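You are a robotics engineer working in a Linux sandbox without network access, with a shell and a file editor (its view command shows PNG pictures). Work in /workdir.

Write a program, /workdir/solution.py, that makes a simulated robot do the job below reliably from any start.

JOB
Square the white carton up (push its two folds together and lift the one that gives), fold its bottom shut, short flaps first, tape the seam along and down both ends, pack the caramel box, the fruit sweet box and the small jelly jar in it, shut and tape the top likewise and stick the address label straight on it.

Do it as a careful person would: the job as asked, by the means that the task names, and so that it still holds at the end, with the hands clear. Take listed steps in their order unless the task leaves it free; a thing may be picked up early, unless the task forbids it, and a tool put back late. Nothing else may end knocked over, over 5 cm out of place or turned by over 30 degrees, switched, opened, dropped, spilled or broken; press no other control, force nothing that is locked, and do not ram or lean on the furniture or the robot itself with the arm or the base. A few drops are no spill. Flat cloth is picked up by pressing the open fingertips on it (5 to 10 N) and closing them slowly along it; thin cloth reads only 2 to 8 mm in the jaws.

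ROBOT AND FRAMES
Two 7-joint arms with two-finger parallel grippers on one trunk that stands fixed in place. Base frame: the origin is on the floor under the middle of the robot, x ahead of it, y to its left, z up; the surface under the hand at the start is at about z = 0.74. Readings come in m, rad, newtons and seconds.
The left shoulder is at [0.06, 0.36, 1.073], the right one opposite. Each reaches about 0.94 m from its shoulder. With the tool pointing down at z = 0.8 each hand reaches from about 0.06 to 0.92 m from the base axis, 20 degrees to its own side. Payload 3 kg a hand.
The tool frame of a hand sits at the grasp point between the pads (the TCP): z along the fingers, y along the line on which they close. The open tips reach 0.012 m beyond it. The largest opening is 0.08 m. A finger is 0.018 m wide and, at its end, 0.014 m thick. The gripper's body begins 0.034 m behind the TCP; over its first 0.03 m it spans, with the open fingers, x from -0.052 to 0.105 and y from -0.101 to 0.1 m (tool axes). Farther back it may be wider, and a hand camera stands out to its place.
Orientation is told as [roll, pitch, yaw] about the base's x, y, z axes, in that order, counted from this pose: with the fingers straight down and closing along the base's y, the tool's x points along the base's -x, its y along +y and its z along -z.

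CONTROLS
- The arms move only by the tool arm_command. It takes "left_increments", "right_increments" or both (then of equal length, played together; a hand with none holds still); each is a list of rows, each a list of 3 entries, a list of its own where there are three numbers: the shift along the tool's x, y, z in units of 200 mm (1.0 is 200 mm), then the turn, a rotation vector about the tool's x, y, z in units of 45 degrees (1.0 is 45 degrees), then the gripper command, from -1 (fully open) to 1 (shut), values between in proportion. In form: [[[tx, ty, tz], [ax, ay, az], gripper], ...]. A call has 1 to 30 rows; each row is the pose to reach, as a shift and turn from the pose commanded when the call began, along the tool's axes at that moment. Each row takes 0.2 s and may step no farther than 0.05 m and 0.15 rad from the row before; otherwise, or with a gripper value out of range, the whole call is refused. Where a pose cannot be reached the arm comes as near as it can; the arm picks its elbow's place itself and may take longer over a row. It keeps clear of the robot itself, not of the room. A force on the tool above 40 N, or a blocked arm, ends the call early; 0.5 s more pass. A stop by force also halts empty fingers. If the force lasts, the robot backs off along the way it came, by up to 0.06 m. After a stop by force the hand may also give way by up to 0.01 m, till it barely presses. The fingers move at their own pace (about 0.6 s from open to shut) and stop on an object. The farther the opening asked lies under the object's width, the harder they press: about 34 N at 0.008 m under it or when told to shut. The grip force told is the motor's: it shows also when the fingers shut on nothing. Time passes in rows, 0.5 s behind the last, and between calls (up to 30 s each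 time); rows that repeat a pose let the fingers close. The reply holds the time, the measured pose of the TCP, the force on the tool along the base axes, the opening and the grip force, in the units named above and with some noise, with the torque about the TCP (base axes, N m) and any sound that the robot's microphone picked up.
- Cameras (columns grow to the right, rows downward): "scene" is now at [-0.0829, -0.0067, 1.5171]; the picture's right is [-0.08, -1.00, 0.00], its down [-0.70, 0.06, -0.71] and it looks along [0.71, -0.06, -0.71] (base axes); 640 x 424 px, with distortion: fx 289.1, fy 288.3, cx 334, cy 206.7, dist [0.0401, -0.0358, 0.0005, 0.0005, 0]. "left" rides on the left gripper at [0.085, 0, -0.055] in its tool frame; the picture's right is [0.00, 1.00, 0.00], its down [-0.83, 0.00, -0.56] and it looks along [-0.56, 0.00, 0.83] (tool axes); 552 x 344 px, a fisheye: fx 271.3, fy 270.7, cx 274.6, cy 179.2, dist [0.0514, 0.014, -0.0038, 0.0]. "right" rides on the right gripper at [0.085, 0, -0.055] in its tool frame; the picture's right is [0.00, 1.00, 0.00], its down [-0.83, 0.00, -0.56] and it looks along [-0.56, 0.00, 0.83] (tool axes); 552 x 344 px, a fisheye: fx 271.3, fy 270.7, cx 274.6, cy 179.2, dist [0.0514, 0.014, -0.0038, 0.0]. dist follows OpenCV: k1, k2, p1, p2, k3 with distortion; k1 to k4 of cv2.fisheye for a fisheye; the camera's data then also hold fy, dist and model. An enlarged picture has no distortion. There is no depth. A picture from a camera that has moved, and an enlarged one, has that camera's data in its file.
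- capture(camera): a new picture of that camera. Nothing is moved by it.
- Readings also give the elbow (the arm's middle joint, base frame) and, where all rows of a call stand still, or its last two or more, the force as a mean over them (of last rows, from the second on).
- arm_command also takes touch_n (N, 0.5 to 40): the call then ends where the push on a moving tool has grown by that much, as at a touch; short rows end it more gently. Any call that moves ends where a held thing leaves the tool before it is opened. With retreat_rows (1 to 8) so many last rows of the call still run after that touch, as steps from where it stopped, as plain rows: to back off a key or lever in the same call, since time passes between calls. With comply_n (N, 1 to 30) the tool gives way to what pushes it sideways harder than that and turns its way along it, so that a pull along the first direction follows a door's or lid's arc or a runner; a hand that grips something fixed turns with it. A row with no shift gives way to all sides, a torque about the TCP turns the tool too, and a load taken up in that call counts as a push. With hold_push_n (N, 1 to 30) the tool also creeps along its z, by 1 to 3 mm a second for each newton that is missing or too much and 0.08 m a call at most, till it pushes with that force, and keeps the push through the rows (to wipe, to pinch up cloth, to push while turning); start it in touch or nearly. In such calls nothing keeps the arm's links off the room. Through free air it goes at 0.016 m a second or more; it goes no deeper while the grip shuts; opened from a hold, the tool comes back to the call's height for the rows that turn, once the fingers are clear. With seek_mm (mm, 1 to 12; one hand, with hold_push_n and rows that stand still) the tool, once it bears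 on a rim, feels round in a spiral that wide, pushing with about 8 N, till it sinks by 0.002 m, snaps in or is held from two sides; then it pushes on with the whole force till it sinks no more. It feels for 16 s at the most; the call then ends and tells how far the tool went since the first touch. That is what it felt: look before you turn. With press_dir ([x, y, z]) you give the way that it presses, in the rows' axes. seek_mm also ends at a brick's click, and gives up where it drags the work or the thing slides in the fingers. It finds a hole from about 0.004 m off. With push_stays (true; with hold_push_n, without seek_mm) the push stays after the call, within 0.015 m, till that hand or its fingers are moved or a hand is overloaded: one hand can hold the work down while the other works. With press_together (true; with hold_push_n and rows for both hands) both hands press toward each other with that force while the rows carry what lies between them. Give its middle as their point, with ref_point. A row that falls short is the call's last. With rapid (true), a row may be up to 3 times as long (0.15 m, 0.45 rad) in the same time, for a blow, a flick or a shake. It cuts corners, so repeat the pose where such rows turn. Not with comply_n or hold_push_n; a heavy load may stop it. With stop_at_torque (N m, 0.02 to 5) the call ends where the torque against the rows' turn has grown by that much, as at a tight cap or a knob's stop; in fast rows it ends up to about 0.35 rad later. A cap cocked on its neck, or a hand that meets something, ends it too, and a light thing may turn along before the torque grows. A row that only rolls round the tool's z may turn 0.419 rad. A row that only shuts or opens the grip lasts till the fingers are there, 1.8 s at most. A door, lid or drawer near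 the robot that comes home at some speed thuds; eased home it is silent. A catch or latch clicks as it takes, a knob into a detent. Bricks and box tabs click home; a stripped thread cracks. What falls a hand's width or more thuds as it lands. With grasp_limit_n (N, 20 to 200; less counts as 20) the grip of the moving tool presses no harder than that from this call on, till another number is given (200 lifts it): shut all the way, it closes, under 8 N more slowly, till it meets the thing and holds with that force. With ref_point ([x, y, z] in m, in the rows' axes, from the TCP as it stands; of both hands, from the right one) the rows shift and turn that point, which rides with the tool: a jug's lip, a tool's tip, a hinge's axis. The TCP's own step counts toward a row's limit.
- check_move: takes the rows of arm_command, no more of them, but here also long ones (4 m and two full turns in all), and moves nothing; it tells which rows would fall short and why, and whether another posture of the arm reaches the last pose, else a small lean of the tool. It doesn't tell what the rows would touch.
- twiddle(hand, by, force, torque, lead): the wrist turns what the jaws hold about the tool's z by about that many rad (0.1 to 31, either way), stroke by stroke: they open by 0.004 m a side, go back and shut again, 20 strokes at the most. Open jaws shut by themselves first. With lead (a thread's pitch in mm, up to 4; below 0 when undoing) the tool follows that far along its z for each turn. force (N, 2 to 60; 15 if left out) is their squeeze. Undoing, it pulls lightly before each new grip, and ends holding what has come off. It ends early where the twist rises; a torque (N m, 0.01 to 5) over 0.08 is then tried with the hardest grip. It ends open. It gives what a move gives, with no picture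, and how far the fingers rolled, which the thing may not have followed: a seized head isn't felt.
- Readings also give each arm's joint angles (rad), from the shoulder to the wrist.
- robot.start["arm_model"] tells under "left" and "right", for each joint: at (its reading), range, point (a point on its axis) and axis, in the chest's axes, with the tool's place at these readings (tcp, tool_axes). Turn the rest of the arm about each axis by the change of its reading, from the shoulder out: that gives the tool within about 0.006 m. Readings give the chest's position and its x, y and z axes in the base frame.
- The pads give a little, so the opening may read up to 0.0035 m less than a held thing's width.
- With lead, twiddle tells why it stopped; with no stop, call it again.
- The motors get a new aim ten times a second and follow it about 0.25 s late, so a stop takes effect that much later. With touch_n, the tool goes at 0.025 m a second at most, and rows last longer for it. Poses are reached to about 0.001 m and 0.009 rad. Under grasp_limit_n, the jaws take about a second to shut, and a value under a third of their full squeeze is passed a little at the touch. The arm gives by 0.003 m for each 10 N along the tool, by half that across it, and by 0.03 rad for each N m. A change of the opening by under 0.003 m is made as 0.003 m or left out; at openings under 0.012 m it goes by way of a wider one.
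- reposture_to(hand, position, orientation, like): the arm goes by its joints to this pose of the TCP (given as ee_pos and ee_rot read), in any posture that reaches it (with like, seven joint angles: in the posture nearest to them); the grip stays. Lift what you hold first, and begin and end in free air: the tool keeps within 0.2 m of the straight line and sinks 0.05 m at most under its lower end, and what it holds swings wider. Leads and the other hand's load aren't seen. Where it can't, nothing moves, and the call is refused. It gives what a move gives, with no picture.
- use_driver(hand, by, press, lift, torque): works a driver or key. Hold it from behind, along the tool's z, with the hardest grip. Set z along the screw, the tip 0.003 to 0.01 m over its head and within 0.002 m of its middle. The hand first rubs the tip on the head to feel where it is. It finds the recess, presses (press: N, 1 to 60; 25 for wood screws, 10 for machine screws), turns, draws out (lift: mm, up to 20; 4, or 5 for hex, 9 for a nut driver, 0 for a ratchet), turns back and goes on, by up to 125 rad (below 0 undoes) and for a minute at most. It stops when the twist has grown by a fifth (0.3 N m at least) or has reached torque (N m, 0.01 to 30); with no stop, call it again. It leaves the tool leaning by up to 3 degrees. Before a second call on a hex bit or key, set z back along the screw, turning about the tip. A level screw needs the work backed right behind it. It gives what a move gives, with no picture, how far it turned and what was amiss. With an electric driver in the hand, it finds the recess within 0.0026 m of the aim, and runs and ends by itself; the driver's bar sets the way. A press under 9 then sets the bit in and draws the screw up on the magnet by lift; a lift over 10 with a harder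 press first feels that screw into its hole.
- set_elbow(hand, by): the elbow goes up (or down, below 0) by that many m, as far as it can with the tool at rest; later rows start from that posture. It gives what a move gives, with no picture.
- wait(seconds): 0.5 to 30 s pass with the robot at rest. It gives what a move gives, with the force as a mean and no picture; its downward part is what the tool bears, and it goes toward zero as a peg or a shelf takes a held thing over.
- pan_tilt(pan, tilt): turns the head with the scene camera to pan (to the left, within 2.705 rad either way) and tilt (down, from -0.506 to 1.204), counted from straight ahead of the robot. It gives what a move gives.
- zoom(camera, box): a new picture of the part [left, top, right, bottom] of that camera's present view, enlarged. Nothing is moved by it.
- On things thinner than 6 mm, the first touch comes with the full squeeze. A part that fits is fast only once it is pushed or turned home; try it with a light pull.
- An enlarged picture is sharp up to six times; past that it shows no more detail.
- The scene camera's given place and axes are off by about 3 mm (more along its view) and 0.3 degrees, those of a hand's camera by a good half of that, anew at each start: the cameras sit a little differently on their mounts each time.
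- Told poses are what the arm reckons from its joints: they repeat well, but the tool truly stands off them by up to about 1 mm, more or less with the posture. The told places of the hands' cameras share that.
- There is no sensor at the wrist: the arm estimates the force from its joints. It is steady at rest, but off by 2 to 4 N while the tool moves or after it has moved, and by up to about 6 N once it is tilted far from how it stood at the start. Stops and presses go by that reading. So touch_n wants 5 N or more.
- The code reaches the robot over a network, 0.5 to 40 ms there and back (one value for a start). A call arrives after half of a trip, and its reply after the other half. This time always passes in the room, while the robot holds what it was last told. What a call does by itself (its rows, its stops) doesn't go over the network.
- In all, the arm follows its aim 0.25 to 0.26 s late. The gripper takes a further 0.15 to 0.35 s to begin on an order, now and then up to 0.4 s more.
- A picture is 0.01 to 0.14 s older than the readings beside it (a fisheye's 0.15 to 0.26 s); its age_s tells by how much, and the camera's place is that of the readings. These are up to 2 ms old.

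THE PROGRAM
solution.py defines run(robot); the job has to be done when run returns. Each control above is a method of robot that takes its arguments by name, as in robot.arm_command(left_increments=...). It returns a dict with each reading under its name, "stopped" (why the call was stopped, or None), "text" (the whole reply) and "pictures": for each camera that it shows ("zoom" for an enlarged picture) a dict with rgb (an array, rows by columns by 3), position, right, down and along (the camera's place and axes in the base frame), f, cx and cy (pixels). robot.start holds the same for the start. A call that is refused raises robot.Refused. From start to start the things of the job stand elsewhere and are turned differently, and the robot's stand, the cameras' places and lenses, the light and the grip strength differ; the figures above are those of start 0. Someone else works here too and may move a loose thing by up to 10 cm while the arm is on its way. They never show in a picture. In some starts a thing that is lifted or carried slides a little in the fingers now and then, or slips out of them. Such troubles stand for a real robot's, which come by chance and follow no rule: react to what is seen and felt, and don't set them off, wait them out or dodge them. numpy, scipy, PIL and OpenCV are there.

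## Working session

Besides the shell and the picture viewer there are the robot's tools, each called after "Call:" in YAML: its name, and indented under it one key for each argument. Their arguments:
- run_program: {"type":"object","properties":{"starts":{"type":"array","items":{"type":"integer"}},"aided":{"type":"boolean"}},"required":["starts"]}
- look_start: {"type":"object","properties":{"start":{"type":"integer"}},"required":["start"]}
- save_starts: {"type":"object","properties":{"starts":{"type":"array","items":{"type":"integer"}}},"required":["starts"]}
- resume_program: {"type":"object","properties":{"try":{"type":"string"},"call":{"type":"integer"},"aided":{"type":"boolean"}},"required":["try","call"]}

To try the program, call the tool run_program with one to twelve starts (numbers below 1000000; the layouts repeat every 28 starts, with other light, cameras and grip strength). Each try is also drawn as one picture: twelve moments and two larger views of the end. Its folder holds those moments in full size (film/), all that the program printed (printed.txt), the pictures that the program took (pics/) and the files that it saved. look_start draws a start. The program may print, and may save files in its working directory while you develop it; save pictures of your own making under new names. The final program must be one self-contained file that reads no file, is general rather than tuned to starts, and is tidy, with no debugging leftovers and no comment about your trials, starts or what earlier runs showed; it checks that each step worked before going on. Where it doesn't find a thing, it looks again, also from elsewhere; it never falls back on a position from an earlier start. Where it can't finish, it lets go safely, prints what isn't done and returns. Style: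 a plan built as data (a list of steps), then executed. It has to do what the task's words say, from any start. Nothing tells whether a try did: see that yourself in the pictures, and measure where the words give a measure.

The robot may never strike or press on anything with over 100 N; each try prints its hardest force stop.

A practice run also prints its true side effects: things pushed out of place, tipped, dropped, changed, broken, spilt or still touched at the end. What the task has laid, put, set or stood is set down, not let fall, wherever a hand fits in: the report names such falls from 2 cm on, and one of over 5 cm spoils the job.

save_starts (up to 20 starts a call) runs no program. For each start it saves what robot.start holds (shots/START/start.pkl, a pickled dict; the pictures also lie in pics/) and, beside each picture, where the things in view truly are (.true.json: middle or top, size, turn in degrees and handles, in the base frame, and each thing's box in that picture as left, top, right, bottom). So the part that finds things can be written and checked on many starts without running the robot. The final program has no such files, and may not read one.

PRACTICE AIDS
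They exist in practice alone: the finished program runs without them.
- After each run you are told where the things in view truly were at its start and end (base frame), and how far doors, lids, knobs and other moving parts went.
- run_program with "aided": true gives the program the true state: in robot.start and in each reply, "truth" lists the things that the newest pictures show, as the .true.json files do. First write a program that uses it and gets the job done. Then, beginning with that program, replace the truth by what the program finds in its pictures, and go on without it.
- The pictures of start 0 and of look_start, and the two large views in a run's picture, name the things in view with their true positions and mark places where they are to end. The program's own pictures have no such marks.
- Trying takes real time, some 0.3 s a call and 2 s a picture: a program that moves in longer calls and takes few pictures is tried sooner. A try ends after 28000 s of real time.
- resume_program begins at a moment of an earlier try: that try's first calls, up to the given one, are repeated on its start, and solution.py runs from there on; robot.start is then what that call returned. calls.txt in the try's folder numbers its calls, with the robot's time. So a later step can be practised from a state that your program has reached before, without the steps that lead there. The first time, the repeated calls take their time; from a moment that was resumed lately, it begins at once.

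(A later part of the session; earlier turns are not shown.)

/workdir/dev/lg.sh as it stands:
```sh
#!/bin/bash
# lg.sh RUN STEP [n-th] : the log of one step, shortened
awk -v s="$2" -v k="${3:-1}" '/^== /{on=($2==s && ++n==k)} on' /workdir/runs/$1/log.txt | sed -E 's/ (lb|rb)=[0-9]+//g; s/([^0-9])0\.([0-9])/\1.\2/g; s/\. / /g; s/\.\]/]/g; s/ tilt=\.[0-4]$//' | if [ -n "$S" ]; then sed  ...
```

Call:
run_program:
  starts: [40,52,55,56,62,63,65,66,67,68,69,70]
  aided: true

```text
start 40: the program ran to its end; ended at 827 s after 437 calls; force stops 0; side effects: none; picture: runs/088_start40/film.png
truly, at the start (base frame, m): white carton middle [0.652, 0.291, 0.742], turned -78.0 degrees; caramel box middle [0.473, 0.517, 0.757], turned 18.0 degrees; white carton inside top [0.606, 0.281, 0.828], turned -78.0 degrees; fruit sweet box middle [0.606, 0.634, 0.755], turned -84.0 degrees; small jelly jar middle [0.766, 0.535, 0.769], turned -62.0 degrees; address label middle [0.68, -0.219, 0.815], turned -78.0 degrees; white carton left bottom flap middle [0.555, 0.306, 0.749], turned to 0.0 degrees (shut 90.0, open 0.0); white carton front bottom flap middle [0.558, 0.271, 0.742], turned to 0.0 degrees (shut 90.0, open 0.0); white carton back bottom flap middle [0.594, 0.105, 0.752], turned to 0.0 degrees (shut 90.0, open 0.0); white carton left wall middle [0.645, 0.325, 0.749], turned to 2.0 degrees (shut 90.0, open 0.0); white carton right bottom flap middle [0.605, 0.071, 0.745], turned to -0.0 degrees (shut 90.0, open 0.0); white carton back wall middle [0.688, 0.125, 0.752], turned to 178.0 degrees (shut 90.0, open 0.0); white carton left top flap middle [0.735, 0.345, 0.749], turned to 0.0 degrees (shut 90.0, open 0.0)
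truly, at the end (base frame, m): white carton middle [0.707, 0.135, 0.795], turned -55.0 degrees; caramel box middle [0.426, 0.814, 0.757], turned 12.0 degrees; fruit sweet box middle [0.606, 0.634, 0.755], turned -84.0 degrees; small jelly jar middle [0.655, 0.864, 0.769], turned -5.0 degrees; address label middle [0.68, -0.219, 0.815], turned -78.0 degrees
truly, parts that move: white carton left bottom flap turns from 90 (shut) to 0 (open) degrees: 0 at the start, 0 to 157.2 on the way, 93.5 at the end; white carton front bottom flap turns from 90 (shut) to 0 (open) degrees: 0 at the start, 0 to 90.5 on the way, 90.4 at the end; white carton back bottom flap turns from 90 (shut) to 0 (open) degrees: 0 at the start, -2.8 to 90.4 on the way, 90.4 at the end; white carton left wall turns from 90 (shut) to 0 (open) degrees: 2 at the start, 2 to 135 on the way, 88.4 at the end; white carton right bottom flap turns from 90 (shut) to 0 (open) degrees: -0 at the start, -0 to 155.2 on the way, 93.3 at the end; white carton back wall turns from 90 (shut) to 0 (open) degrees: 178 at the start, 45 to 178 on the way, 91.6 at the end; white carton left top flap turns from 90 (shut) to 0 (open) degrees: 0 at the start, 0 to 0.2 on the way, 0.1 at the end; white carton front top flap turns from 90 (shut) to 0 (open) degrees: 0 at the start, 0 to 0.8 on the way, 0.7 at the end
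FAILED 16 #357 the caramel box does not stay where it is ['take', 'reach_for']
FAILED 16 #397 the caramel box does not stay where it is ['take', 'reach_for']
FAILED 16 #437 the caramel box does not stay where it is ['take', 'reach_for']
GAVE UP
END #437 real 1286

start 52: the program ran to its end; ended at 1139 s after 541 calls; force stops 0; side effects: none; picture: runs/088_start52/film.png
truly, at the start (base frame, m): white carton middle [0.676, -0.129, 0.742], turned -102.0 degrees; caramel box middle [0.65, 0.202, 0.757], turned 103.0 degrees; white carton inside top [0.63, -0.119, 0.828], turned -102.0 degrees; fruit sweet box middle [0.656, 0.066, 0.755], turned -148.0 degrees; small jelly jar middle [0.912, 0.112, 0.769], turned 172.0 degrees; address label middle [0.489, -0.605, 0.815], turned -102.0 degrees; white carton back wall middle [0.64, -0.295, 0.752], turned to 178.0 degrees (shut 90.0, open 0.0); white carton right bottom flap middle [0.542, -0.31, 0.745], turned to -0.0 degrees (shut 90.0, open 0.0); white carton back bottom flap middle [0.545, -0.274, 0.752], turned to 0.0 degrees (shut 90.0, open 0.0); red tape gun middle [0.628, -0.502, 0.769], turned -12.0 degrees; white carton back top flap middle [0.734, -0.316, 0.752], turned to 0.0 degrees (shut 90.0, open 0.0); label feeder middle [0.515, -0.611, 0.777], turned -102.0 degrees; white carton front bottom flap middle [0.582, -0.109, 0.742], turned to 0.0 degrees (shut 90.0, open 0.0); white carton left bottom flap middle [0.593, -0.075, 0.749], turned to 0.0 degrees (shut 90.0, open 0.0); white carton left wall middle [0.684, -0.095, 0.749], turned to 2.0 degrees (shut 90.0, open 0.0); white carton front top flap middle [0.77, -0.15, 0.742], turned to 0.0 degrees (shut 90.0, open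 0.0)
truly, at the end (base frame, m): white carton middle [0.72, 0.103, 0.795], turned -53.0 degrees; fruit sweet box middle [0.614, 0.074, 0.762], turned 35.0 degrees; address label middle [0.683, 0.08, 0.85], turned 36.0 degrees; label feeder middle [0.515, -0.611, 0.777], turned -102.0 degrees
truly, parts that move: white carton back wall turns from 90 (shut) to 0 (open) degrees: 178 at the start, 45 to 178 on the way, 90.1 at the end; white carton right bottom flap turns from 90 (shut) to 0 (open) degrees: -0 at the start, -0 to 151.5 on the way, 89.7 at the end; white carton back bottom flap turns from 90 (shut) to 0 (open) degrees: 0 at the start, -2.7 to 90.8 on the way, 90 at the end; white carton back top flap turns from 90 (shut) to 0 (open) degrees: 0 at the start, 0 to 90.6 on the way, 90.6 at the end; white carton front bottom flap turns from 90 (shut) to 0 (open) degrees: 0 at the start, 0 to 90.8 on the way, 90 at the end; white carton left bottom flap turns from 90 (shut) to 0 (open) degrees: 0 at the start, 0 to 161.1 on the way, 89.7 at the end; white carton left wall turns from 90 (shut) to 0 (open) degrees: 2 at the start, 2 to 135 on the way, 89.9 at the end; white carton front top flap turns from 90 (shut) to 0 (open) degrees: 0 at the start, -0.4 to 90.6 on the way, 90.6 at the end
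END #541 real 1670

start 55: the program ran to its end; ended at 1230 s after 572 calls; force stops 0; side effects: none; picture: runs/088_start55/film.png
truly, at the start (base frame, m): white carton middle [0.688, 0.115, 0.742], turned -84.0 degrees; caramel box middle [0.682, 0.344, 0.757], turned 35.0 degrees; white carton inside top [0.641, 0.11, 0.828], turned -84.0 degrees; fruit sweet box middle [0.816, 0.421, 0.755], turned -140.0 degrees; small jelly jar middle [0.811, 0.294, 0.769], turned 107.0 degrees; address label middle [0.633, -0.445, 0.815], turned -75.0 degrees; white carton back bottom flap middle [0.611, -0.064, 0.752], turned to 0.0 degrees (shut 90.0, open 0.0); white carton back wall middle [0.706, -0.053, 0.752], turned to 178.0 degrees (shut 90.0, open 0.0); red tape gun middle [0.749, -0.25, 0.769], turned -11.0 degrees; white carton back top flap middle [0.802, -0.043, 0.752], turned to 0.0 degrees (shut 90.0, open 0.0); white carton front bottom flap middle [0.592, 0.105, 0.742], turned to 0.0 degrees (shut 90.0, open 0.0); white carton left bottom flap middle [0.592, 0.14, 0.749], turned to 0.0 degrees (shut 90.0, open 0.0); label feeder middle [0.658, -0.438, 0.777], turned -75.0 degrees; white carton left wall middle [0.684, 0.15, 0.749], turned to 2.0 degrees (shut 90.0, open 0.0); white carton front top flap middle [0.783, 0.126, 0.742], turned to 0.0 degrees (shut 90.0, open 0.0); white carton left top flap middle [0.776, 0.161, 0.749], turned to 0.0 degrees (shut 90.0, open 0.0)
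truly, at the end (base frame, m): white carton middle [0.756, 0.125, 0.795], turned -64.0 degrees; address label middle [0.718, 0.101, 0.851], turned 26.0 degrees
truly, parts that move: white carton back bottom flap turns from 90 (shut) to 0 (open) degrees: 0 at the start, -2.9 to 90.4 on the way, 90.1 at the end; white carton back wall turns from 90 (shut) to 0 (open) degrees: 178 at the start, 45.8 to 178 on the way, 91.7 at the end; white carton back top flap turns from 90 (shut) to 0 (open) degrees: 0 at the start, 0 to 90.5 on the way, 90.4 at the end; white carton front bottom flap turns from 90 (shut) to 0 (open) degrees: 0 at the start, 0 to 90.4 on the way, 90.1 at the end; white carton left bottom flap turns from 90 (shut) to 0 (open) degrees: 0 at the start, 0 to 154 on the way, 89.7 at the end; white carton left wall turns from 90 (shut) to 0 (open) degrees: 2 at the start, 2 to 134.2 on the way, 88.3 at the end; white carton front top flap turns from 90 (shut) to 0 (open) degrees: 0 at the start, -0.4 to 90.4 on the way, 90.4 at the end; white carton left top flap turns from 90 (shut) to 0 (open) degrees: 0 at the start, 0 to 155.5 on the way, 95 at the end
FAILED 16 #314 the left arm was stopped on its way ['approach', 'travel', 'swing']
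END #572 real 1888

start 56: the program ran to its end; ended at 1075 s after 514 calls; force stops 0; side effects: none; picture: runs/088_start56/film.png
truly, at the start (base frame, m): white carton middle [0.647, 0.029, 0.742], turned -77.0 degrees; caramel box middle [0.575, 0.294, 0.757], turned -132.0 degrees; white carton inside top [0.601, 0.019, 0.828], turned -77.0 degrees; fruit sweet box middle [0.681, 0.315, 0.755], turned -108.0 degrees; small jelly jar middle [0.833, 0.338, 0.769], turned -159.0 degrees; address label middle [0.706, -0.486, 0.815], turned -97.0 degrees; white carton back wall middle [0.684, -0.136, 0.752], turned to 178.0 degrees (shut 90.0, open 0.0); white carton back bottom flap middle [0.59, -0.157, 0.752], turned to 0.0 degrees (shut 90.0, open 0.0); white carton back top flap middle [0.778, -0.115, 0.752], turned to 0.0 degrees (shut 90.0, open 0.0); red tape gun middle [0.697, -0.328, 0.769], turned 4.0 degrees; white carton front bottom flap middle [0.553, 0.008, 0.742], turned to 0.0 degrees (shut 90.0, open 0.0); white carton left wall middle [0.639, 0.064, 0.749], turned to 2.0 degrees (shut 90.0, open 0.0); white carton left bottom flap middle [0.549, 0.043, 0.749], turned to 0.0 degrees (shut 90.0, open 0.0); white carton front top flap middle [0.741, 0.051, 0.742], turned to 0.0 degrees (shut 90.0, open 0.0); white carton left top flap middle [0.729, 0.084, 0.749], turned to 0.0 degrees (shut 90.0, open 0.0)
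truly, at the end (base frame, m): white carton middle [0.658, 0.089, 0.795], turned -59.0 degrees; white carton inside top [0.584, 0.045, 0.748], turned -59.0 degrees; address label middle [0.62, 0.065, 0.85], turned -150.0 degrees
truly, parts that move: white carton back wall turns from 90 (shut) to 0 (open) degrees: 178 at the start, 45 to 178 on the way, 91 at the end; white carton back bottom flap turns from 90 (shut) to 0 (open) degrees: 0 at the start, -2.9 to 90.4 on the way, 90 at the end; white carton back top flap turns from 90 (shut) to 0 (open) degrees: 0 at the start, 0 to 90.6 on the way, 90.5 at the end; white carton front bottom flap turns from 90 (shut) to 0 (open) degrees: 0 at the start, 0 to 90.5 on the way, 90 at the end; white carton left wall turns from 90 (shut) to 0 (open) degrees: 2 at the start, 2 to 135 on the way, 89 at the end; white carton left bottom flap turns from 90 (shut) to 0 (open) degrees: 0 at the start, 0 to 156.9 on the way, 89.7 at the end; white carton front top flap turns from 90 (shut) to 0 (open) degrees: 0 at the start, -0.5 to 90.5 on the way, 90.4 at the end; white carton left top flap turns from 90 (shut) to 0 (open) degrees: 0 at the start, 0 to 154.5 on the way, 94.4 at the end
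END #514 real 1656

start 62: the program ran to its end; ended at 1087 s after 513 calls; force stops 0; side effects: none; picture: runs/088_start62/film.png
truly, at the start (base frame, m): white carton middle [0.689, -0.012, 0.742], turned -74.0 degrees; caramel box middle [0.607, 0.225, 0.757], turned 29.0 degrees; white carton inside top [0.643, -0.025, 0.828], turned -74.0 degrees; fruit sweet box middle [0.712, 0.355, 0.755], turned 55.0 degrees; small jelly jar middle [0.826, 0.174, 0.769], turned 67.0 degrees; address label middle [0.566, -0.535, 0.815], turned -100.0 degrees; white carton back bottom flap middle [0.642, -0.201, 0.752], turned to 0.0 degrees (shut 90.0, open 0.0); white carton front bottom flap middle [0.596, -0.038, 0.742], turned to 0.0 degrees (shut 90.0, open 0.0); white carton back wall middle [0.735, -0.175, 0.752], turned to 178.0 degrees (shut 90.0, open 0.0); white carton left bottom flap middle [0.59, -0.003, 0.749], turned to 0.0 degrees (shut 90.0, open 0.0); red tape gun middle [0.714, -0.362, 0.769], turned 0.0 degrees; white carton left wall middle [0.679, 0.022, 0.749], turned to 2.0 degrees (shut 90.0, open 0.0); white carton back top flap middle [0.827, -0.149, 0.752], turned to -0.0 degrees (shut 90.0, open 0.0); label feeder middle [0.591, -0.54, 0.777], turned -100.0 degrees; white carton front top flap middle [0.781, 0.014, 0.742], turned to 0.0 degrees (shut 90.0, open 0.0); white carton left top flap middle [0.768, 0.047, 0.749], turned to 0.0 degrees (shut 90.0, open 0.0)
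truly, at the end (base frame, m): white carton middle [0.665, 0.091, 0.795], turned -58.0 degrees; white carton inside top [0.591, 0.044, 0.748], turned -58.0 degrees; address label middle [0.627, 0.067, 0.85], turned -148.0 degrees
truly, parts that move: white carton back bottom flap turns from 90 (shut) to 0 (open) degrees: 0 at the start, -2.7 to 90.6 on the way, 90 at the end; white carton front bottom flap turns from 90 (shut) to 0 (open) degrees: 0 at the start, 0 to 90.7 on the way, 90 at the end; white carton back wall turns from 90 (shut) to 0 (open) degrees: 178 at the start, 45 to 178 on the way, 89.8 at the end; white carton left bottom flap turns from 90 (shut) to 0 (open) degrees: 0 at the start, 0 to 158 on the way, 89.7 at the end; white carton left wall turns from 90 (shut) to 0 (open) degrees: 2 at the start, 2 to 135 on the way, 90.2 at the end; white carton back top flap turns from 90 (shut) to 0 (open) degrees: -0 at the start, -0.1 to 90.6 on the way, 90.5 at the end; white carton front top flap turns from 90 (shut) to 0 (open) degrees: 0 at the start, -0.3 to 90.5 on the way, 90.5 at the end; white carton left top flap turns from 90 (shut) to 0 (open) degrees: 0 at the start, 0 to 155.6 on the way, 95.1 at the end
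END #512 real 1671

start 63: the program ran to its end; ended at 1161 s after 559 calls; force stops 0; side effects: none; picture: runs/088_start63/film.png
truly, at the start (base frame, m): caramel box middle [0.638, 0.298, 0.757], turned 10.0 degrees; white carton inside top [0.651, 0.128, 0.828], turned -85.0 degrees; fruit sweet box middle [0.759, 0.397, 0.755], turned 91.0 degrees; small jelly jar middle [0.619, 0.381, 0.769], turned -104.0 degrees; address label middle [0.736, -0.414, 0.815], turned -103.0 degrees; white carton right bottom flap middle [0.624, -0.08, 0.745], turned to -0.0 degrees (shut 90.0, open 0.0); red tape gun middle [0.777, -0.238, 0.769], turned 10.0 degrees; white carton back wall middle [0.713, -0.037, 0.752], turned to 178.0 degrees (shut 90.0, open 0.0); white carton back bottom flap middle [0.617, -0.046, 0.752], turned to 0.0 degrees (shut 90.0, open 0.0); white carton back top flap middle [0.809, -0.029, 0.752], turned to 0.0 degrees (shut 90.0, open 0.0); label feeder middle [0.762, -0.42, 0.777], turned -103.0 degrees; white carton front bottom flap middle [0.602, 0.124, 0.742], turned to 0.0 degrees (shut 90.0, open 0.0); white carton left wall middle [0.695, 0.167, 0.749], turned to 2.0 degrees (shut 90.0, open 0.0); white carton front top flap middle [0.794, 0.14, 0.742], turned to 0.0 degrees (shut 90.0, open 0.0); white carton left bottom flap middle [0.603, 0.159, 0.749], turned to 0.0 degrees (shut 90.0, open 0.0); white carton left top flap middle [0.787, 0.175, 0.749], turned to 0.0 degrees (shut 90.0, open 0.0)
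truly, at the end (base frame, m): white carton middle [0.709, 0.184, 0.795], turned -48.0 degrees; white carton inside top [0.644, 0.127, 0.748], turned -48.0 degrees; address label middle [0.678, 0.151, 0.85], turned -138.0 degrees
truly, parts that move: white carton right bottom flap turns from 90 (shut) to 0 (open) degrees: -0 at the start, -0 to 154.2 on the way, 89.7 at the end; white carton back wall turns from 90 (shut) to 0 (open) degrees: 178 at the start, 45 to 178 on the way, 91.4 at the end; white carton back bottom flap turns from 90 (shut) to 0 (open) degrees: 0 at the start, -2.9 to 90.4 on the way, 90 at the end; white carton back top flap turns from 90 (shut) to 0 (open) degrees: 0 at the start, 0 to 90.5 on the way, 90.4 at the end; white carton front bottom flap turns from 90 (shut) to 0 (open) degrees: 0 at the start, 0 to 90.5 on the way, 90 at the end; white carton left wall turns from 90 (shut) to 0 (open) degrees: 2 at the start, 2 to 135 on the way, 88.6 at the end; white carton front top flap turns from 90 (shut) to 0 (open) degrees: 0 at the start, -0.4 to 90.5 on the way, 90.5 at the end; white carton left bottom flap turns from 90 (shut) to 0 (open) degrees: 0 at the start, 0 to 158.3 on the way, 89.7 at the end
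FAILED 2 #42 the left arm was stopped on its way ['shift_goods', 'put', 'approach']
END #559 real 1850

start 65: the program ran to its end; ended at 1133 s after 554 calls; force stops 0; side effects: none; picture: runs/088_start65/film.png
truly, at the start (base frame, m): white carton middle [0.61, -0.104, 0.742], turned -101.0 degrees; caramel box middle [0.578, 0.121, 0.757], turned -165.0 degrees; white carton inside top [0.564, -0.094, 0.828], turned -101.0 degrees; fruit sweet box middle [0.75, 0.127, 0.755], turned -66.0 degrees; small jelly jar middle [0.844, 0.02, 0.769], turned -143.0 degrees; address label middle [0.464, -0.61, 0.815], turned -112.0 degrees; white carton back bottom flap middle [0.482, -0.251, 0.752], turned to 0.0 degrees (shut 90.0, open 0.0); white carton back wall middle [0.576, -0.27, 0.752], turned to 178.0 degrees (shut 90.0, open 0.0); white carton back top flap middle [0.67, -0.289, 0.752], turned to 0.0 degrees (shut 90.0, open 0.0); white carton front bottom flap middle [0.515, -0.084, 0.742], turned to 0.0 degrees (shut 90.0, open 0.0); red tape gun middle [0.55, -0.469, 0.769], turned -10.0 degrees; white carton left bottom flap middle [0.526, -0.051, 0.749], turned to 0.0 degrees (shut 90.0, open 0.0); white carton left wall middle [0.617, -0.069, 0.749], turned to 2.0 degrees (shut 90.0, open 0.0); white carton front top flap middle [0.704, -0.123, 0.742], turned to 0.0 degrees (shut 90.0, open 0.0); white carton left top flap middle [0.707, -0.088, 0.749], turned to 0.0 degrees (shut 90.0, open 0.0)
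truly, at the end (base frame, m): white carton middle [0.643, 0.072, 0.795], turned -57.0 degrees; white carton inside top [0.57, 0.025, 0.748], turned -57.0 degrees; address label middle [0.601, 0.046, 0.85], turned -148.0 degrees; label feeder middle [0.488, -0.62, 0.777], turned -112.0 degrees
truly, parts that move: white carton back bottom flap turns from 90 (shut) to 0 (open) degrees: 0 at the start, -2.8 to 90.6 on the way, 90 at the end; white carton back wall turns from 90 (shut) to 0 (open) degrees: 178 at the start, 45 to 178 on the way, 90.1 at the end; white carton back top flap turns from 90 (shut) to 0 (open) degrees: 0 at the start, 0 to 90.5 on the way, 90.4 at the end; white carton front bottom flap turns from 90 (shut) to 0 (open) degrees: 0 at the start, 0 to 90.7 on the way, 90 at the end; white carton left bottom flap turns from 90 (shut) to 0 (open) degrees: 0 at the start, 0 to 158.3 on the way, 89.7 at the end; white carton left wall turns from 90 (shut) to 0 (open) degrees: 2 at the start, 2 to 135 on the way, 89.9 at the end; white carton front top flap turns from 90 (shut) to 0 (open) degrees: 0 at the start, 0 to 90.4 on the way, 90.4 at the end; white carton left top flap turns from 90 (shut) to 0 (open) degrees: 0 at the start, 0 to 140.2 on the way, 91.8 at the end
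END #552 real 1730

start 66: the program ran to its end; ended at 1154 s after 560 calls; force stops 0; side effects: none; picture: runs/088_start66/film.png
truly, at the start (base frame, m): white carton middle [0.632, 0.102, 0.742], turned -79.0 degrees; caramel box middle [0.644, 0.308, 0.757], turned -171.0 degrees; white carton inside top [0.586, 0.093, 0.828], turned -79.0 degrees; fruit sweet box middle [0.771, 0.413, 0.755], turned 37.0 degrees; small jelly jar middle [0.76, 0.278, 0.769], turned 71.0 degrees; address label middle [0.651, -0.435, 0.815], turned -120.0 degrees; white carton back bottom flap middle [0.57, -0.083, 0.752], turned to 0.0 degrees (shut 90.0, open 0.0); white carton back wall middle [0.665, -0.065, 0.752], turned to 178.0 degrees (shut 90.0, open 0.0); white carton back top flap middle [0.759, -0.047, 0.752], turned to 0.0 degrees (shut 90.0, open 0.0); white carton front bottom flap middle [0.537, 0.083, 0.742], turned to 0.0 degrees (shut 90.0, open 0.0); white carton left bottom flap middle [0.535, 0.119, 0.749], turned to 0.0 degrees (shut 90.0, open 0.0); red tape gun middle [0.746, -0.284, 0.769], turned -6.0 degrees; white carton left wall middle [0.625, 0.136, 0.749], turned to 2.0 degrees (shut 90.0, open 0.0); white carton front top flap middle [0.727, 0.12, 0.742], turned to 0.0 degrees (shut 90.0, open 0.0); white carton left top flap middle [0.716, 0.154, 0.749], turned to 0.0 degrees (shut 90.0, open 0.0)
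truly, at the end (base frame, m): white carton middle [0.682, 0.128, 0.795], turned -60.0 degrees; white carton inside top [0.607, 0.084, 0.748], turned -60.0 degrees; address label middle [0.644, 0.111, 0.85], turned 30.0 degrees
truly, parts that move: white carton back bottom flap turns from 90 (shut) to 0 (open) degrees: 0 at the start, -2.7 to 90.4 on the way, 90 at the end; white carton back wall turns from 90 (shut) to 0 (open) degrees: 178 at the start, 45 to 178 on the way, 91.3 at the end; white carton back top flap turns from 90 (shut) to 0 (open) degrees: 0 at the start, 0 to 90.5 on the way, 90.4 at the end; white carton front bottom flap turns from 90 (shut) to 0 (open) degrees: 0 at the start, 0 to 90.5 on the way, 90 at the end; white carton left bottom flap turns from 90 (shut) to 0 (open) degrees: 0 at the start, 0 to 157 on the way, 89.7 at the end; white carton left wall turns from 90 (shut) to 0 (open) degrees: 2 at the start, 2 to 135 on the way, 88.7 at the end; white carton front top flap turns from 90 (shut) to 0 (open) degrees: 0 at the start, -0.2 to 90.4 on the way, 90.4 at the end; white carton left top flap turns from 90 (shut) to 0 (open) degrees: 0 at the start, 0 to 153.9 on the way, 94 at the end
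FAILED 2 #32 the left arm was stopped on its way ['shift_goods', 'put', 'approach']
FAILED 14 #242 the carton has moved ['close_in', 'confirm']
END #560 real 1758

start 67: the program ran to its end; ended at 1193 s after 568 calls; force stops 0; side effects: none; picture: runs/088_start67/film.png
truly, at the start (base frame, m): white carton middle [0.6, 0.176, 0.742], turned -85.0 degrees; caramel box middle [0.522, 0.499, 0.757], turned -149.0 degrees; white carton inside top [0.554, 0.172, 0.828], turned -85.0 degrees; fruit sweet box middle [0.672, 0.497, 0.755], turned -36.0 degrees; small jelly jar middle [0.821, 0.435, 0.769], turned 153.0 degrees; address label middle [0.542, -0.348, 0.815], turned -97.0 degrees; white carton back top flap middle [0.711, 0.015, 0.752], turned to 0.0 degrees (shut 90.0, open 0.0); red tape gun middle [0.685, -0.171, 0.769], turned 3.0 degrees; white carton back wall middle [0.615, 0.007, 0.752], turned to 178.0 degrees (shut 90.0, open 0.0); white carton back bottom flap middle [0.519, -0.002, 0.752], turned to 0.0 degrees (shut 90.0, open 0.0); white carton left bottom flap middle [0.505, 0.203, 0.749], turned to 0.0 degrees (shut 90.0, open 0.0); white carton left wall middle [0.597, 0.211, 0.749], turned to 2.0 degrees (shut 90.0, open 0.0); white carton front top flap middle [0.696, 0.184, 0.742], turned to 0.0 degrees (shut 90.0, open 0.0); white carton left top flap middle [0.689, 0.219, 0.749], turned to 0.0 degrees (shut 90.0, open 0.0); white carton front bottom flap middle [0.504, 0.167, 0.742], turned to 0.0 degrees (shut 90.0, open 0.0); label feeder middle [0.568, -0.351, 0.777], turned -97.0 degrees
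truly, at the end (base frame, m): white carton middle [0.649, 0.203, 0.795], turned -54.0 degrees; white carton inside top [0.579, 0.152, 0.748], turned -54.0 degrees; small jelly jar middle [0.543, 0.108, 0.774], turned 38.0 degrees; address label middle [0.617, 0.166, 0.85], turned -144.0 degrees
truly, parts that move: white carton back top flap turns from 90 (shut) to 0 (open) degrees: 0 at the start, -0.5 to 90.6 on the way, 90.5 at the end; white carton back wall turns from 90 (shut) to 0 (open) degrees: 178 at the start, 45 to 178 on the way, 90 at the end; white carton back bottom flap turns from 90 (shut) to 0 (open) degrees: 0 at the start, -2.8 to 90.6 on the way, 90 at the end; white carton left bottom flap turns from 90 (shut) to 0 (open) degrees: 0 at the start, 0 to 155.3 on the way, 89.7 at the end; white carton left wall turns from 90 (shut) to 0 (open) degrees: 2 at the start, 2 to 135 on the way, 90 at the end; white carton front top flap turns from 90 (shut) to 0 (open) degrees: 0 at the start, 0 to 90.6 on the way, 90.6 at the end; white carton left top flap turns from 90 (shut) to 0 (open) degrees: 0 at the start, 0 to 155.8 on the way, 95.2 at the end; white carton front bottom flap turns from 90 (shut) to 0 (open) degrees: 0 at the start, 0 to 90.6 on the way, 90 at the end
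END #567 real 1797

start 68: the program ran to its end; ended at 1296 s after 627 calls; force stops 0; side effects: none; picture: runs/088_start68/film.png
truly, at the start (base frame, m): caramel box middle [0.473, 0.517, 0.757], turned 18.0 degrees; white carton inside top [0.606, 0.281, 0.828], turned -78.0 degrees; fruit sweet box middle [0.606, 0.634, 0.755], turned -84.0 degrees; small jelly jar middle [0.766, 0.535, 0.769], turned -62.0 degrees; address label middle [0.68, -0.219, 0.815], turned -78.0 degrees; white carton back bottom flap middle [0.594, 0.105, 0.752], turned to 0.0 degrees (shut 90.0, open 0.0); white carton left bottom flap middle [0.555, 0.306, 0.749], turned to 0.0 degrees (shut 90.0, open 0.0); white carton back wall middle [0.688, 0.125, 0.752], turned to 178.0 degrees (shut 90.0, open 0.0); white carton front bottom flap middle [0.558, 0.271, 0.742], turned to 0.0 degrees (shut 90.0, open 0.0); white carton left wall middle [0.645, 0.325, 0.749], turned to 2.0 degrees (shut 90.0, open 0.0); red tape gun middle [0.763, -0.068, 0.769], turned 12.0 degrees; label feeder middle [0.705, -0.214, 0.777], turned -78.0 degrees; white carton back top flap middle [0.782, 0.145, 0.752], turned to 0.0 degrees (shut 90.0, open 0.0); white carton left top flap middle [0.735, 0.345, 0.749], turned to 0.0 degrees (shut 90.0, open 0.0); white carton front top flap middle [0.746, 0.311, 0.742], turned to 0.0 degrees (shut 90.0, open 0.0)
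truly, at the end (base frame, m): white carton middle [0.669, 0.297, 0.795], turned -56.0 degrees; white carton inside top [0.597, 0.248, 0.748], turned -56.0 degrees; address label middle [0.632, 0.266, 0.85], turned 33.0 degrees
truly, parts that move: white carton back bottom flap turns from 90 (shut) to 0 (open) degrees: 0 at the start, -2.8 to 90.5 on the way, 90 at the end; white carton left bottom flap turns from 90 (shut) to 0 (open) degrees: 0 at the start, 0 to 156 on the way, 89.7 at the end; white carton back wall turns from 90 (shut) to 0 (open) degrees: 178 at the start, 45 to 178 on the way, 91.2 at the end; white carton front bottom flap turns from 90 (shut) to 0 (open) degrees: 0 at the start, 0 to 90.5 on the way, 90 at the end; white carton left wall turns from 90 (shut) to 0 (open) degrees: 2 at the start, 2 to 135 on the way, 88.8 at the end; white carton back top flap turns from 90 (shut) to 0 (open) degrees: 0 at the start, 0 to 90.5 on the way, 90.4 at the end; white carton left top flap turns from 90 (shut) to 0 (open) degrees: 0 at the start, 0 to 154.6 on the way, 94.3 at the end; white carton front top flap turns from 90 (shut) to 0 (open) degrees: 0 at the start, 0 to 90.5 on the way, 90.4 at the end
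FAILED 2 #42 the left arm was stopped on its way ['shift_goods', 'put', 'approach']
END #627 real 1944

start 69: the program ran to its end; ended at 1123 s after 530 calls; force stops 0; side effects: none; picture: runs/088_start69/film.png
truly, at the start (base frame, m): caramel box middle [0.851, 0.274, 0.757], turned -22.0 degrees; white carton inside top [0.648, 0.074, 0.828], turned -89.0 degrees; fruit sweet box middle [0.661, 0.276, 0.755], turned -18.0 degrees; small jelly jar middle [0.881, 0.178, 0.769], turned 83.0 degrees; address label middle [0.622, -0.432, 0.815], turned -89.0 degrees; white carton back bottom flap middle [0.601, -0.097, 0.752], turned to 0.0 degrees (shut 90.0, open 0.0); white carton right bottom flap middle [0.605, -0.132, 0.745], turned to -0.0 degrees (shut 90.0, open 0.0); white carton back wall middle [0.697, -0.096, 0.752], turned to 178.0 degrees (shut 90.0, open 0.0); white carton front bottom flap middle [0.598, 0.073, 0.742], turned to 0.0 degrees (shut 90.0, open 0.0); white carton back top flap middle [0.794, -0.094, 0.752], turned to 0.0 degrees (shut 90.0, open 0.0); red tape gun middle [0.734, -0.3, 0.769], turned 1.0 degrees; white carton left bottom flap middle [0.602, 0.108, 0.749], turned to 0.0 degrees (shut 90.0, open 0.0); white carton left wall middle [0.694, 0.109, 0.749], turned to 2.0 degrees (shut 90.0, open 0.0); white carton front top flap middle [0.791, 0.076, 0.742], turned to 0.0 degrees (shut 90.0, open 0.0); label feeder middle [0.648, -0.431, 0.777], turned -89.0 degrees; white carton left top flap middle [0.787, 0.111, 0.749], turned to 0.0 degrees (shut 90.0, open 0.0)
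truly, at the end (base frame, m): white carton middle [0.685, 0.173, 0.795], turned -53.0 degrees; white carton inside top [0.616, 0.12, 0.748], turned -53.0 degrees; small jelly jar middle [0.584, 0.075, 0.774], turned 0.0 degrees; address label middle [0.645, 0.144, 0.85], turned -143.0 degrees
truly, parts that move: white carton back bottom flap turns from 90 (shut) to 0 (open) degrees: 0 at the start, -2.8 to 90.5 on the way, 90 at the end; white carton right bottom flap turns from 90 (shut) to 0 (open) degrees: -0 at the start, -0 to 157.7 on the way, 89.7 at the end; white carton back wall turns from 90 (shut) to 0 (open) degrees: 178 at the start, 45 to 178 on the way, 91.4 at the end; white carton front bottom flap turns from 90 (shut) to 0 (open) degrees: 0 at the start, 0 to 90.5 on the way, 90 at the end; white carton back top flap turns from 90 (shut) to 0 (open) degrees: 0 at the start, -0.5 to 90.5 on the way, 90.4 at the end; white carton left bottom flap turns from 90 (shut) to 0 (open) degrees: 0 at the start, 0 to 154.3 on the way, 89.7 at the end; white carton left wall turns from 90 (shut) to 0 (open) degrees: 2 at the start, 2 to 135 on the way, 88.6 at the end; white carton front top flap turns from 90 (shut) to 0 (open) degrees: 0 at the start, -0.1 to 90.5 on the way, 90.5 at the end
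END #530 real 1784

start 70: the program ran to its end; ended at 1115 s after 547 calls; force stops 0; side effects: none; picture: runs/088_start70/film.png
truly, at the start (base frame, m): caramel box middle [0.557, 0.226, 0.757], turned 168.0 degrees; white carton inside top [0.587, 0.049, 0.828], turned -96.0 degrees; fruit sweet box middle [0.656, 0.379, 0.755], turned -126.0 degrees; small jelly jar middle [0.831, 0.191, 0.769], turned -71.0 degrees; address label middle [0.503, -0.45, 0.815], turned -96.0 degrees; white carton back bottom flap middle [0.521, -0.115, 0.752], turned to 0.0 degrees (shut 90.0, open 0.0); white carton left bottom flap middle [0.546, 0.088, 0.749], turned to 0.0 degrees (shut 90.0, open 0.0); white carton back wall middle [0.617, -0.125, 0.752], turned to 178.0 degrees (shut 90.0, open 0.0); white carton front bottom flap middle [0.538, 0.054, 0.742], turned to 0.0 degrees (shut 90.0, open 0.0); white carton left wall middle [0.638, 0.079, 0.749], turned to 2.0 degrees (shut 90.0, open 0.0); red tape gun middle [0.629, -0.332, 0.769], turned -6.0 degrees; white carton back top flap middle [0.713, -0.135, 0.752], turned to 0.0 degrees (shut 90.0, open 0.0); label feeder middle [0.529, -0.453, 0.777], turned -96.0 degrees; white carton left top flap middle [0.73, 0.069, 0.749], turned to 0.0 degrees (shut 90.0, open 0.0); white carton front top flap middle [0.73, 0.034, 0.742], turned to 0.0 degrees (shut 90.0, open 0.0)
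truly, at the end (base frame, m): white carton middle [0.643, 0.102, 0.795], turned -53.0 degrees; caramel box middle [0.617, 0.052, 0.763], turned -142.0 degrees; white carton inside top [0.574, 0.049, 0.748], turned -53.0 degrees; small jelly jar middle [0.543, 0.008, 0.774], turned -153.0 degrees; address label middle [0.608, 0.067, 0.85], turned -143.0 degrees; label feeder middle [0.529, -0.453, 0.777], turned -96.0 degrees
truly, parts that move: white carton back bottom flap turns from 90 (shut) to 0 (open) degrees: 0 at the start, -2.8 to 90.7 on the way, 90 at the end; white carton left bottom flap turns from 90 (shut) to 0 (open) degrees: 0 at the start, 0 to 153.2 on the way, 89.7 at the end; white carton back wall turns from 90 (shut) to 0 (open) degrees: 178 at the start, 45 to 178 on the way, 90.1 at the end; white carton front bottom flap turns from 90 (shut) to 0 (open) degrees: 0 at the start, 0 to 90.7 on the way, 90 at the end; white carton left wall turns from 90 (shut) to 0 (open) degrees: 2 at the start, 2 to 135 on the way, 89.9 at the end; white carton back top flap turns from 90 (shut) to 0 (open) degrees: 0 at the start, 0 to 90.7 on the way, 90.6 at the end; white carton left top flap turns from 90 (shut) to 0 (open) degrees: 0 at the start, 0 to 158.1 on the way, 96.7 at the end; white carton front top flap turns from 90 (shut) to 0 (open) degrees: 0 at the start, -0.4 to 90.7 on the way, 90.6 at the end
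END #545 real 1751
```

```bash
cd /workdir; cp -r src /workdir/dev/src_088; dev/lg.sh 088_start40 16 | head -14 | cut -c1-140; for s in 55 63 66 68; do echo "## $s"; grep -B4 -A8 "FAILED \(2\|16\) " runs/088_start$s/log.txt | cut -c1-110; done
```

```text
== 16 pack the caramel box #315 t=662 real 1103
  find caramel box [ .615  .642 95.983] .20 .72 ERR 189,-172/84.0
  find caramel box [  .74    .759 105.436] .60 .72 ERR 314,-55/-86.6
  find caramel box [ .615  .641 95.781] .23 .72 ERR 189,-173/83.8
  find caramel box [  .74    .759 104.632] .58 .67 ERR 314,-55/-87.4
  find caramel box [ .616  .641 95.841] .27 .75 ERR 190,-173/83.8
  find caramel box [  .74    .76  105.104] .59 .67 ERR 314,-54/-86.9
  find caramel box [ .616  .642 95.942] .28 .71 ERR 190,-172/83.9
  find caramel box [  .74    .76  105.248] .59 .69 ERR 314,-54/-86.8
FAILED 16 #357 the caramel box does not stay where it is ['take', 'reach_for']
## 55
#310 sight [0.672 0.092] [-66.1 2.8 5.8 1.2 1.3 3.3] 0.74 ERR -0,2/-1.1 lb=92 rb=93 th=88.3 c=[0.672 0.091 0.7
  !SLIP #314 caramel box [-9. -0. 15.] [  1.  22. 332.] 15.0 0
  STOP #314 stopped (left hand): the held thing left the tool; the commanded pose is now the measured one
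  reposture off by 0.28
FAILED 16 #314 the left arm was stopped on its way ['approach', 'travel', 'swing']
  !SLIP #315 caramel box [  1.  22. 332.] [-179. -170.  440.] 15.0 0
  !SLIP #316 caramel box [-179. -170.  440.] [-451. -238.  393.] 15.0 0
  find caramel box [ 0.747  0.28  15.378] 0.84 0.89 ERR -3,0/0.4
  find caramel box [ 0.746  0.277 14.467] 1.00 0.84 ERR -4,-3/-0.5
  find caramel box [ 0.746  0.28  14.637] 0.91 1.00 ERR -4,-0/-0.4
== 16 pack the caramel box #325 t=717 real 1201
  find caramel box [ 0.748  0.277 14.471] 0.98 1.00 ERR -2,-3/-0.5
#335 grasp 0.0511 F [-1. -1. 1.] [-0. -2. 0.] lb=92 rb=93 th=88.3 c=[0.672 0.09 0.795] yaw=-65.0 tilt=0.0
## 63
  STOP #31 stopped in row 7 (left hand): the held thing left the tool; the commanded pose is now the measured 
  find caramel box [0.646 0.301 6.742] 0.94 1.00 ERR 1,0/-0.3
#40 grasp 0.0531 F [ 2. -0. -2.] [-2. -0. -1.] th=2.0 c=[0.705 0.047 0.747] yaw=-85.0 tilt=0.1
  STOP #42 stopped (left hand): the held thing left the tool; the commanded pose is now the measured one
FAILED 2 #42 the left arm was stopped on its way ['shift_goods', 'put', 'approach']
  !SLIP #43 caramel box [-24. -29. 122.] [-131.   36.  314.] 8.0 0
  !SLIP #44 caramel box [-131.   36.  314.] [-297.   50.  394.] 8.0 0
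  find caramel box [0.597 0.58  8.708] 0.98 1.00 ERR 0,11/0.7
  find caramel box [0.599 0.572 8.154] 0.99 0.97 ERR 2,3/0.2
  find caramel box [0.598 0.571 8.336] 0.99 1.00 ERR 1,2/0.3
== 2 set the goods aside #53 t=116 real 360
#53 spots fruit sweet box 12 [array([0.5274, 0.6692, 6.2735])] F [ 2. -1. -2.] [-1. 0. -0.]
  find fruit sweet box [ 0.761  0.397 90.895] 0.95 1.00 ERR 2,-0/-0.1
## 66
#23 spots caramel box 12 [array([ 0.5849, 0.6433, -3.5176])] F [-2. -1. -1.] [ 2. -1. -2.]
  find caramel box [0.64  0.309 9.2  ] 0.92 1.00 ERR -4,1/0.2
#30 grasp 0.0512 F [-1. -0. 2.] [-0. -1. -1.] th=2.0 c=[0.648 0.018 0.747] yaw=-78.9 tilt=0.0
  STOP #32 stopped (left hand): the held thing left the tool; the commanded pose is now the measured one
FAILED 2 #32 the left arm was stopped on its way ['shift_goods', 'put', 'approach']
  !SLIP #33 caramel box [-18. -29. 115.] [-142.    7.  319.] 179.0 0
  !SLIP #34 caramel box [-142.    7.  319.] [-318.   55.  394.] 179.0 0
  find caramel box [  0.607   0.575 175.645] 0.88 0.75 ERR -12,0/-3.4
  find caramel box [ 0.612  0.578 -0.75 ] 0.97 0.88 ERR -7,3/0.2
  find caramel box [ 0.613  0.578 -0.782] 0.96 0.91 ERR -6,3/0.2
== 2 set the goods aside #43 t=94 real 293
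== 3 set the tape gun aside #43 t=94 real 294
== 4 slide the flat carton between the hands #43 t=94 real 294
## 68
  find caramel box [ 0.476  0.515 17.929] 1.00 1.00 ERR 3,-2/-0.1
#40 grasp 0.051 F [-1. -1. -0.] [ 2. 0. -1.] th=2.0 c=[0.67 0.208 0.747] yaw=-77.9 tilt=0.1
  STOP #42 stopped (left hand): the held thing left the tool; the commanded pose is now the measured one
  reposture off by 0.30
FAILED 2 #42 the left arm was stopped on its way ['shift_goods', 'put', 'approach']
  !SLIP #43 caramel box [ -1. -40. 116.] [-58.  52. 294.] 17.0 0
  !SLIP #44 caramel box [-58.  52. 294.] [-176.  127.  392.] 17.0 0
  find caramel box [ 0.477  0.649 16.538] 0.99 1.00 ERR 2,3/-0.5
  find caramel box [ 0.474  0.643 16.196] 1.00 1.00 ERR -1,-3/-0.8
  find caramel box [ 0.474  0.643 16.332] 0.99 1.00 ERR -1,-3/-0.7
== 2 set the goods aside #53 t=107 real 352
== 3 set the tape gun aside #53 t=107 real 352
  find flat carton [  0.653   0.288 -77.966] 0.73 0.99 ERR 1,-3/-0.1
```

```bash
cd /workdir && grep -n "caramel\|^== \(0\|2\|16\) " runs/088_start40/log.txt | head -20 | cut -c1-140; dev/lg.sh 088_start40 2 | cut -c1-130
```

```text
1:== 0 look the table over #1 t=1 real 0
8:  find caramel box [  0.74    0.76  105.073] 0.56 0.69 ERR 267,243/87.1
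13:== 2 set the goods aside #7 t=7 real 241
20:  !MOVED #33 caramel box [0.473 0.519 0.857] [0.425, 0.814, 0.857] 12.0 0
21:  !MOVED #34 caramel box [0.425 0.814 0.857] [0.427, 0.814, 0.772] 12.0 0
101:== 16 pack the caramel box #315 t=662 real 1103
102:  find caramel box [ 0.615  0.642 95.983] 0.20 0.72 ERR 189,-172/84.0
103:  find caramel box [  0.74    0.759 105.436] 0.60 0.72 ERR 314,-55/-86.6
104:  find caramel box [ 0.615  0.641 95.781] 0.23 0.72 ERR 189,-173/83.8
105:  find caramel box [  0.74    0.759 104.632] 0.58 0.67 ERR 314,-55/-87.4
106:  find caramel box [ 0.616  0.641 95.841] 0.27 0.75 ERR 190,-173/83.8
107:  find caramel box [  0.74    0.76  105.104] 0.59 0.67 ERR 314,-54/-86.9
108:  find caramel box [ 0.616  0.642 95.942] 0.28 0.71 ERR 190,-172/83.9
109:  find caramel box [  0.74    0.76  105.248] 0.59 0.69 ERR 314,-54/-86.8
110:FAILED 16 #357 the caramel box does not stay where it is ['take', 'reach_for']
111:== 16 pack the caramel box #357 t=718 real 1167
112:  find caramel box [ 0.616  0.639 95.929] 0.31 0.71 ERR 190,-175/83.9
113:  find caramel box [  0.74    0.76  104.778] 0.60 0.69 ERR 314,-54/-87.2
114:  find caramel box [ 0.616  0.642 95.715] 0.31 0.68 ERR 190,-172/83.7
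115:  find caramel box [  0.74    0.76  104.854] 0.59 0.67 ERR 314,-54/-87.1
== 2 set the goods aside #7 t=7 real 241
#7 spots jelly jar 12 [array([ .6534, .8625, 56.9575])] F [0 0 1] [ 1 -0 0]
  find jelly jar [ .763  .534 17.148] 1.00 1.00 ERR -3,-1/.0
#16 grasp .051 F [-1 -1 3] [1 0 0] th=2.0 c=[.67 .208 .747] yaw=-77.9
#23 spots fruit sweet box 12 [array([ .4175, .8125, 11.9575])] F [0 0 1] [ 1 1 -1]
  find fruit sweet box [ .465  .516 17.853] .58 .68 ERR -141,-118/-78.1
#31 grasp .0511 F [1 1 2] [1 1 0] th=2.0 c=[.67 .208 .747] yaw=-77.9
  !MOVED #33 caramel box [.473 .519 .857] [.425, .814, .857] 12.0 0
  !MOVED #34 caramel box [.425 .814 .857] [.427, .814, .772] 12.0 0
  !SLIP #34 fruit sweet box [-147 -215  113] [-148 -213   28] -84.0 0
  !SLIP #35 fruit sweet box [-148 -213   28] [-148 -213   23] -84.0 0
  !SLIP #36 fruit sweet box [-148 -213   23] [-146 -214   13] -84.0 0
```

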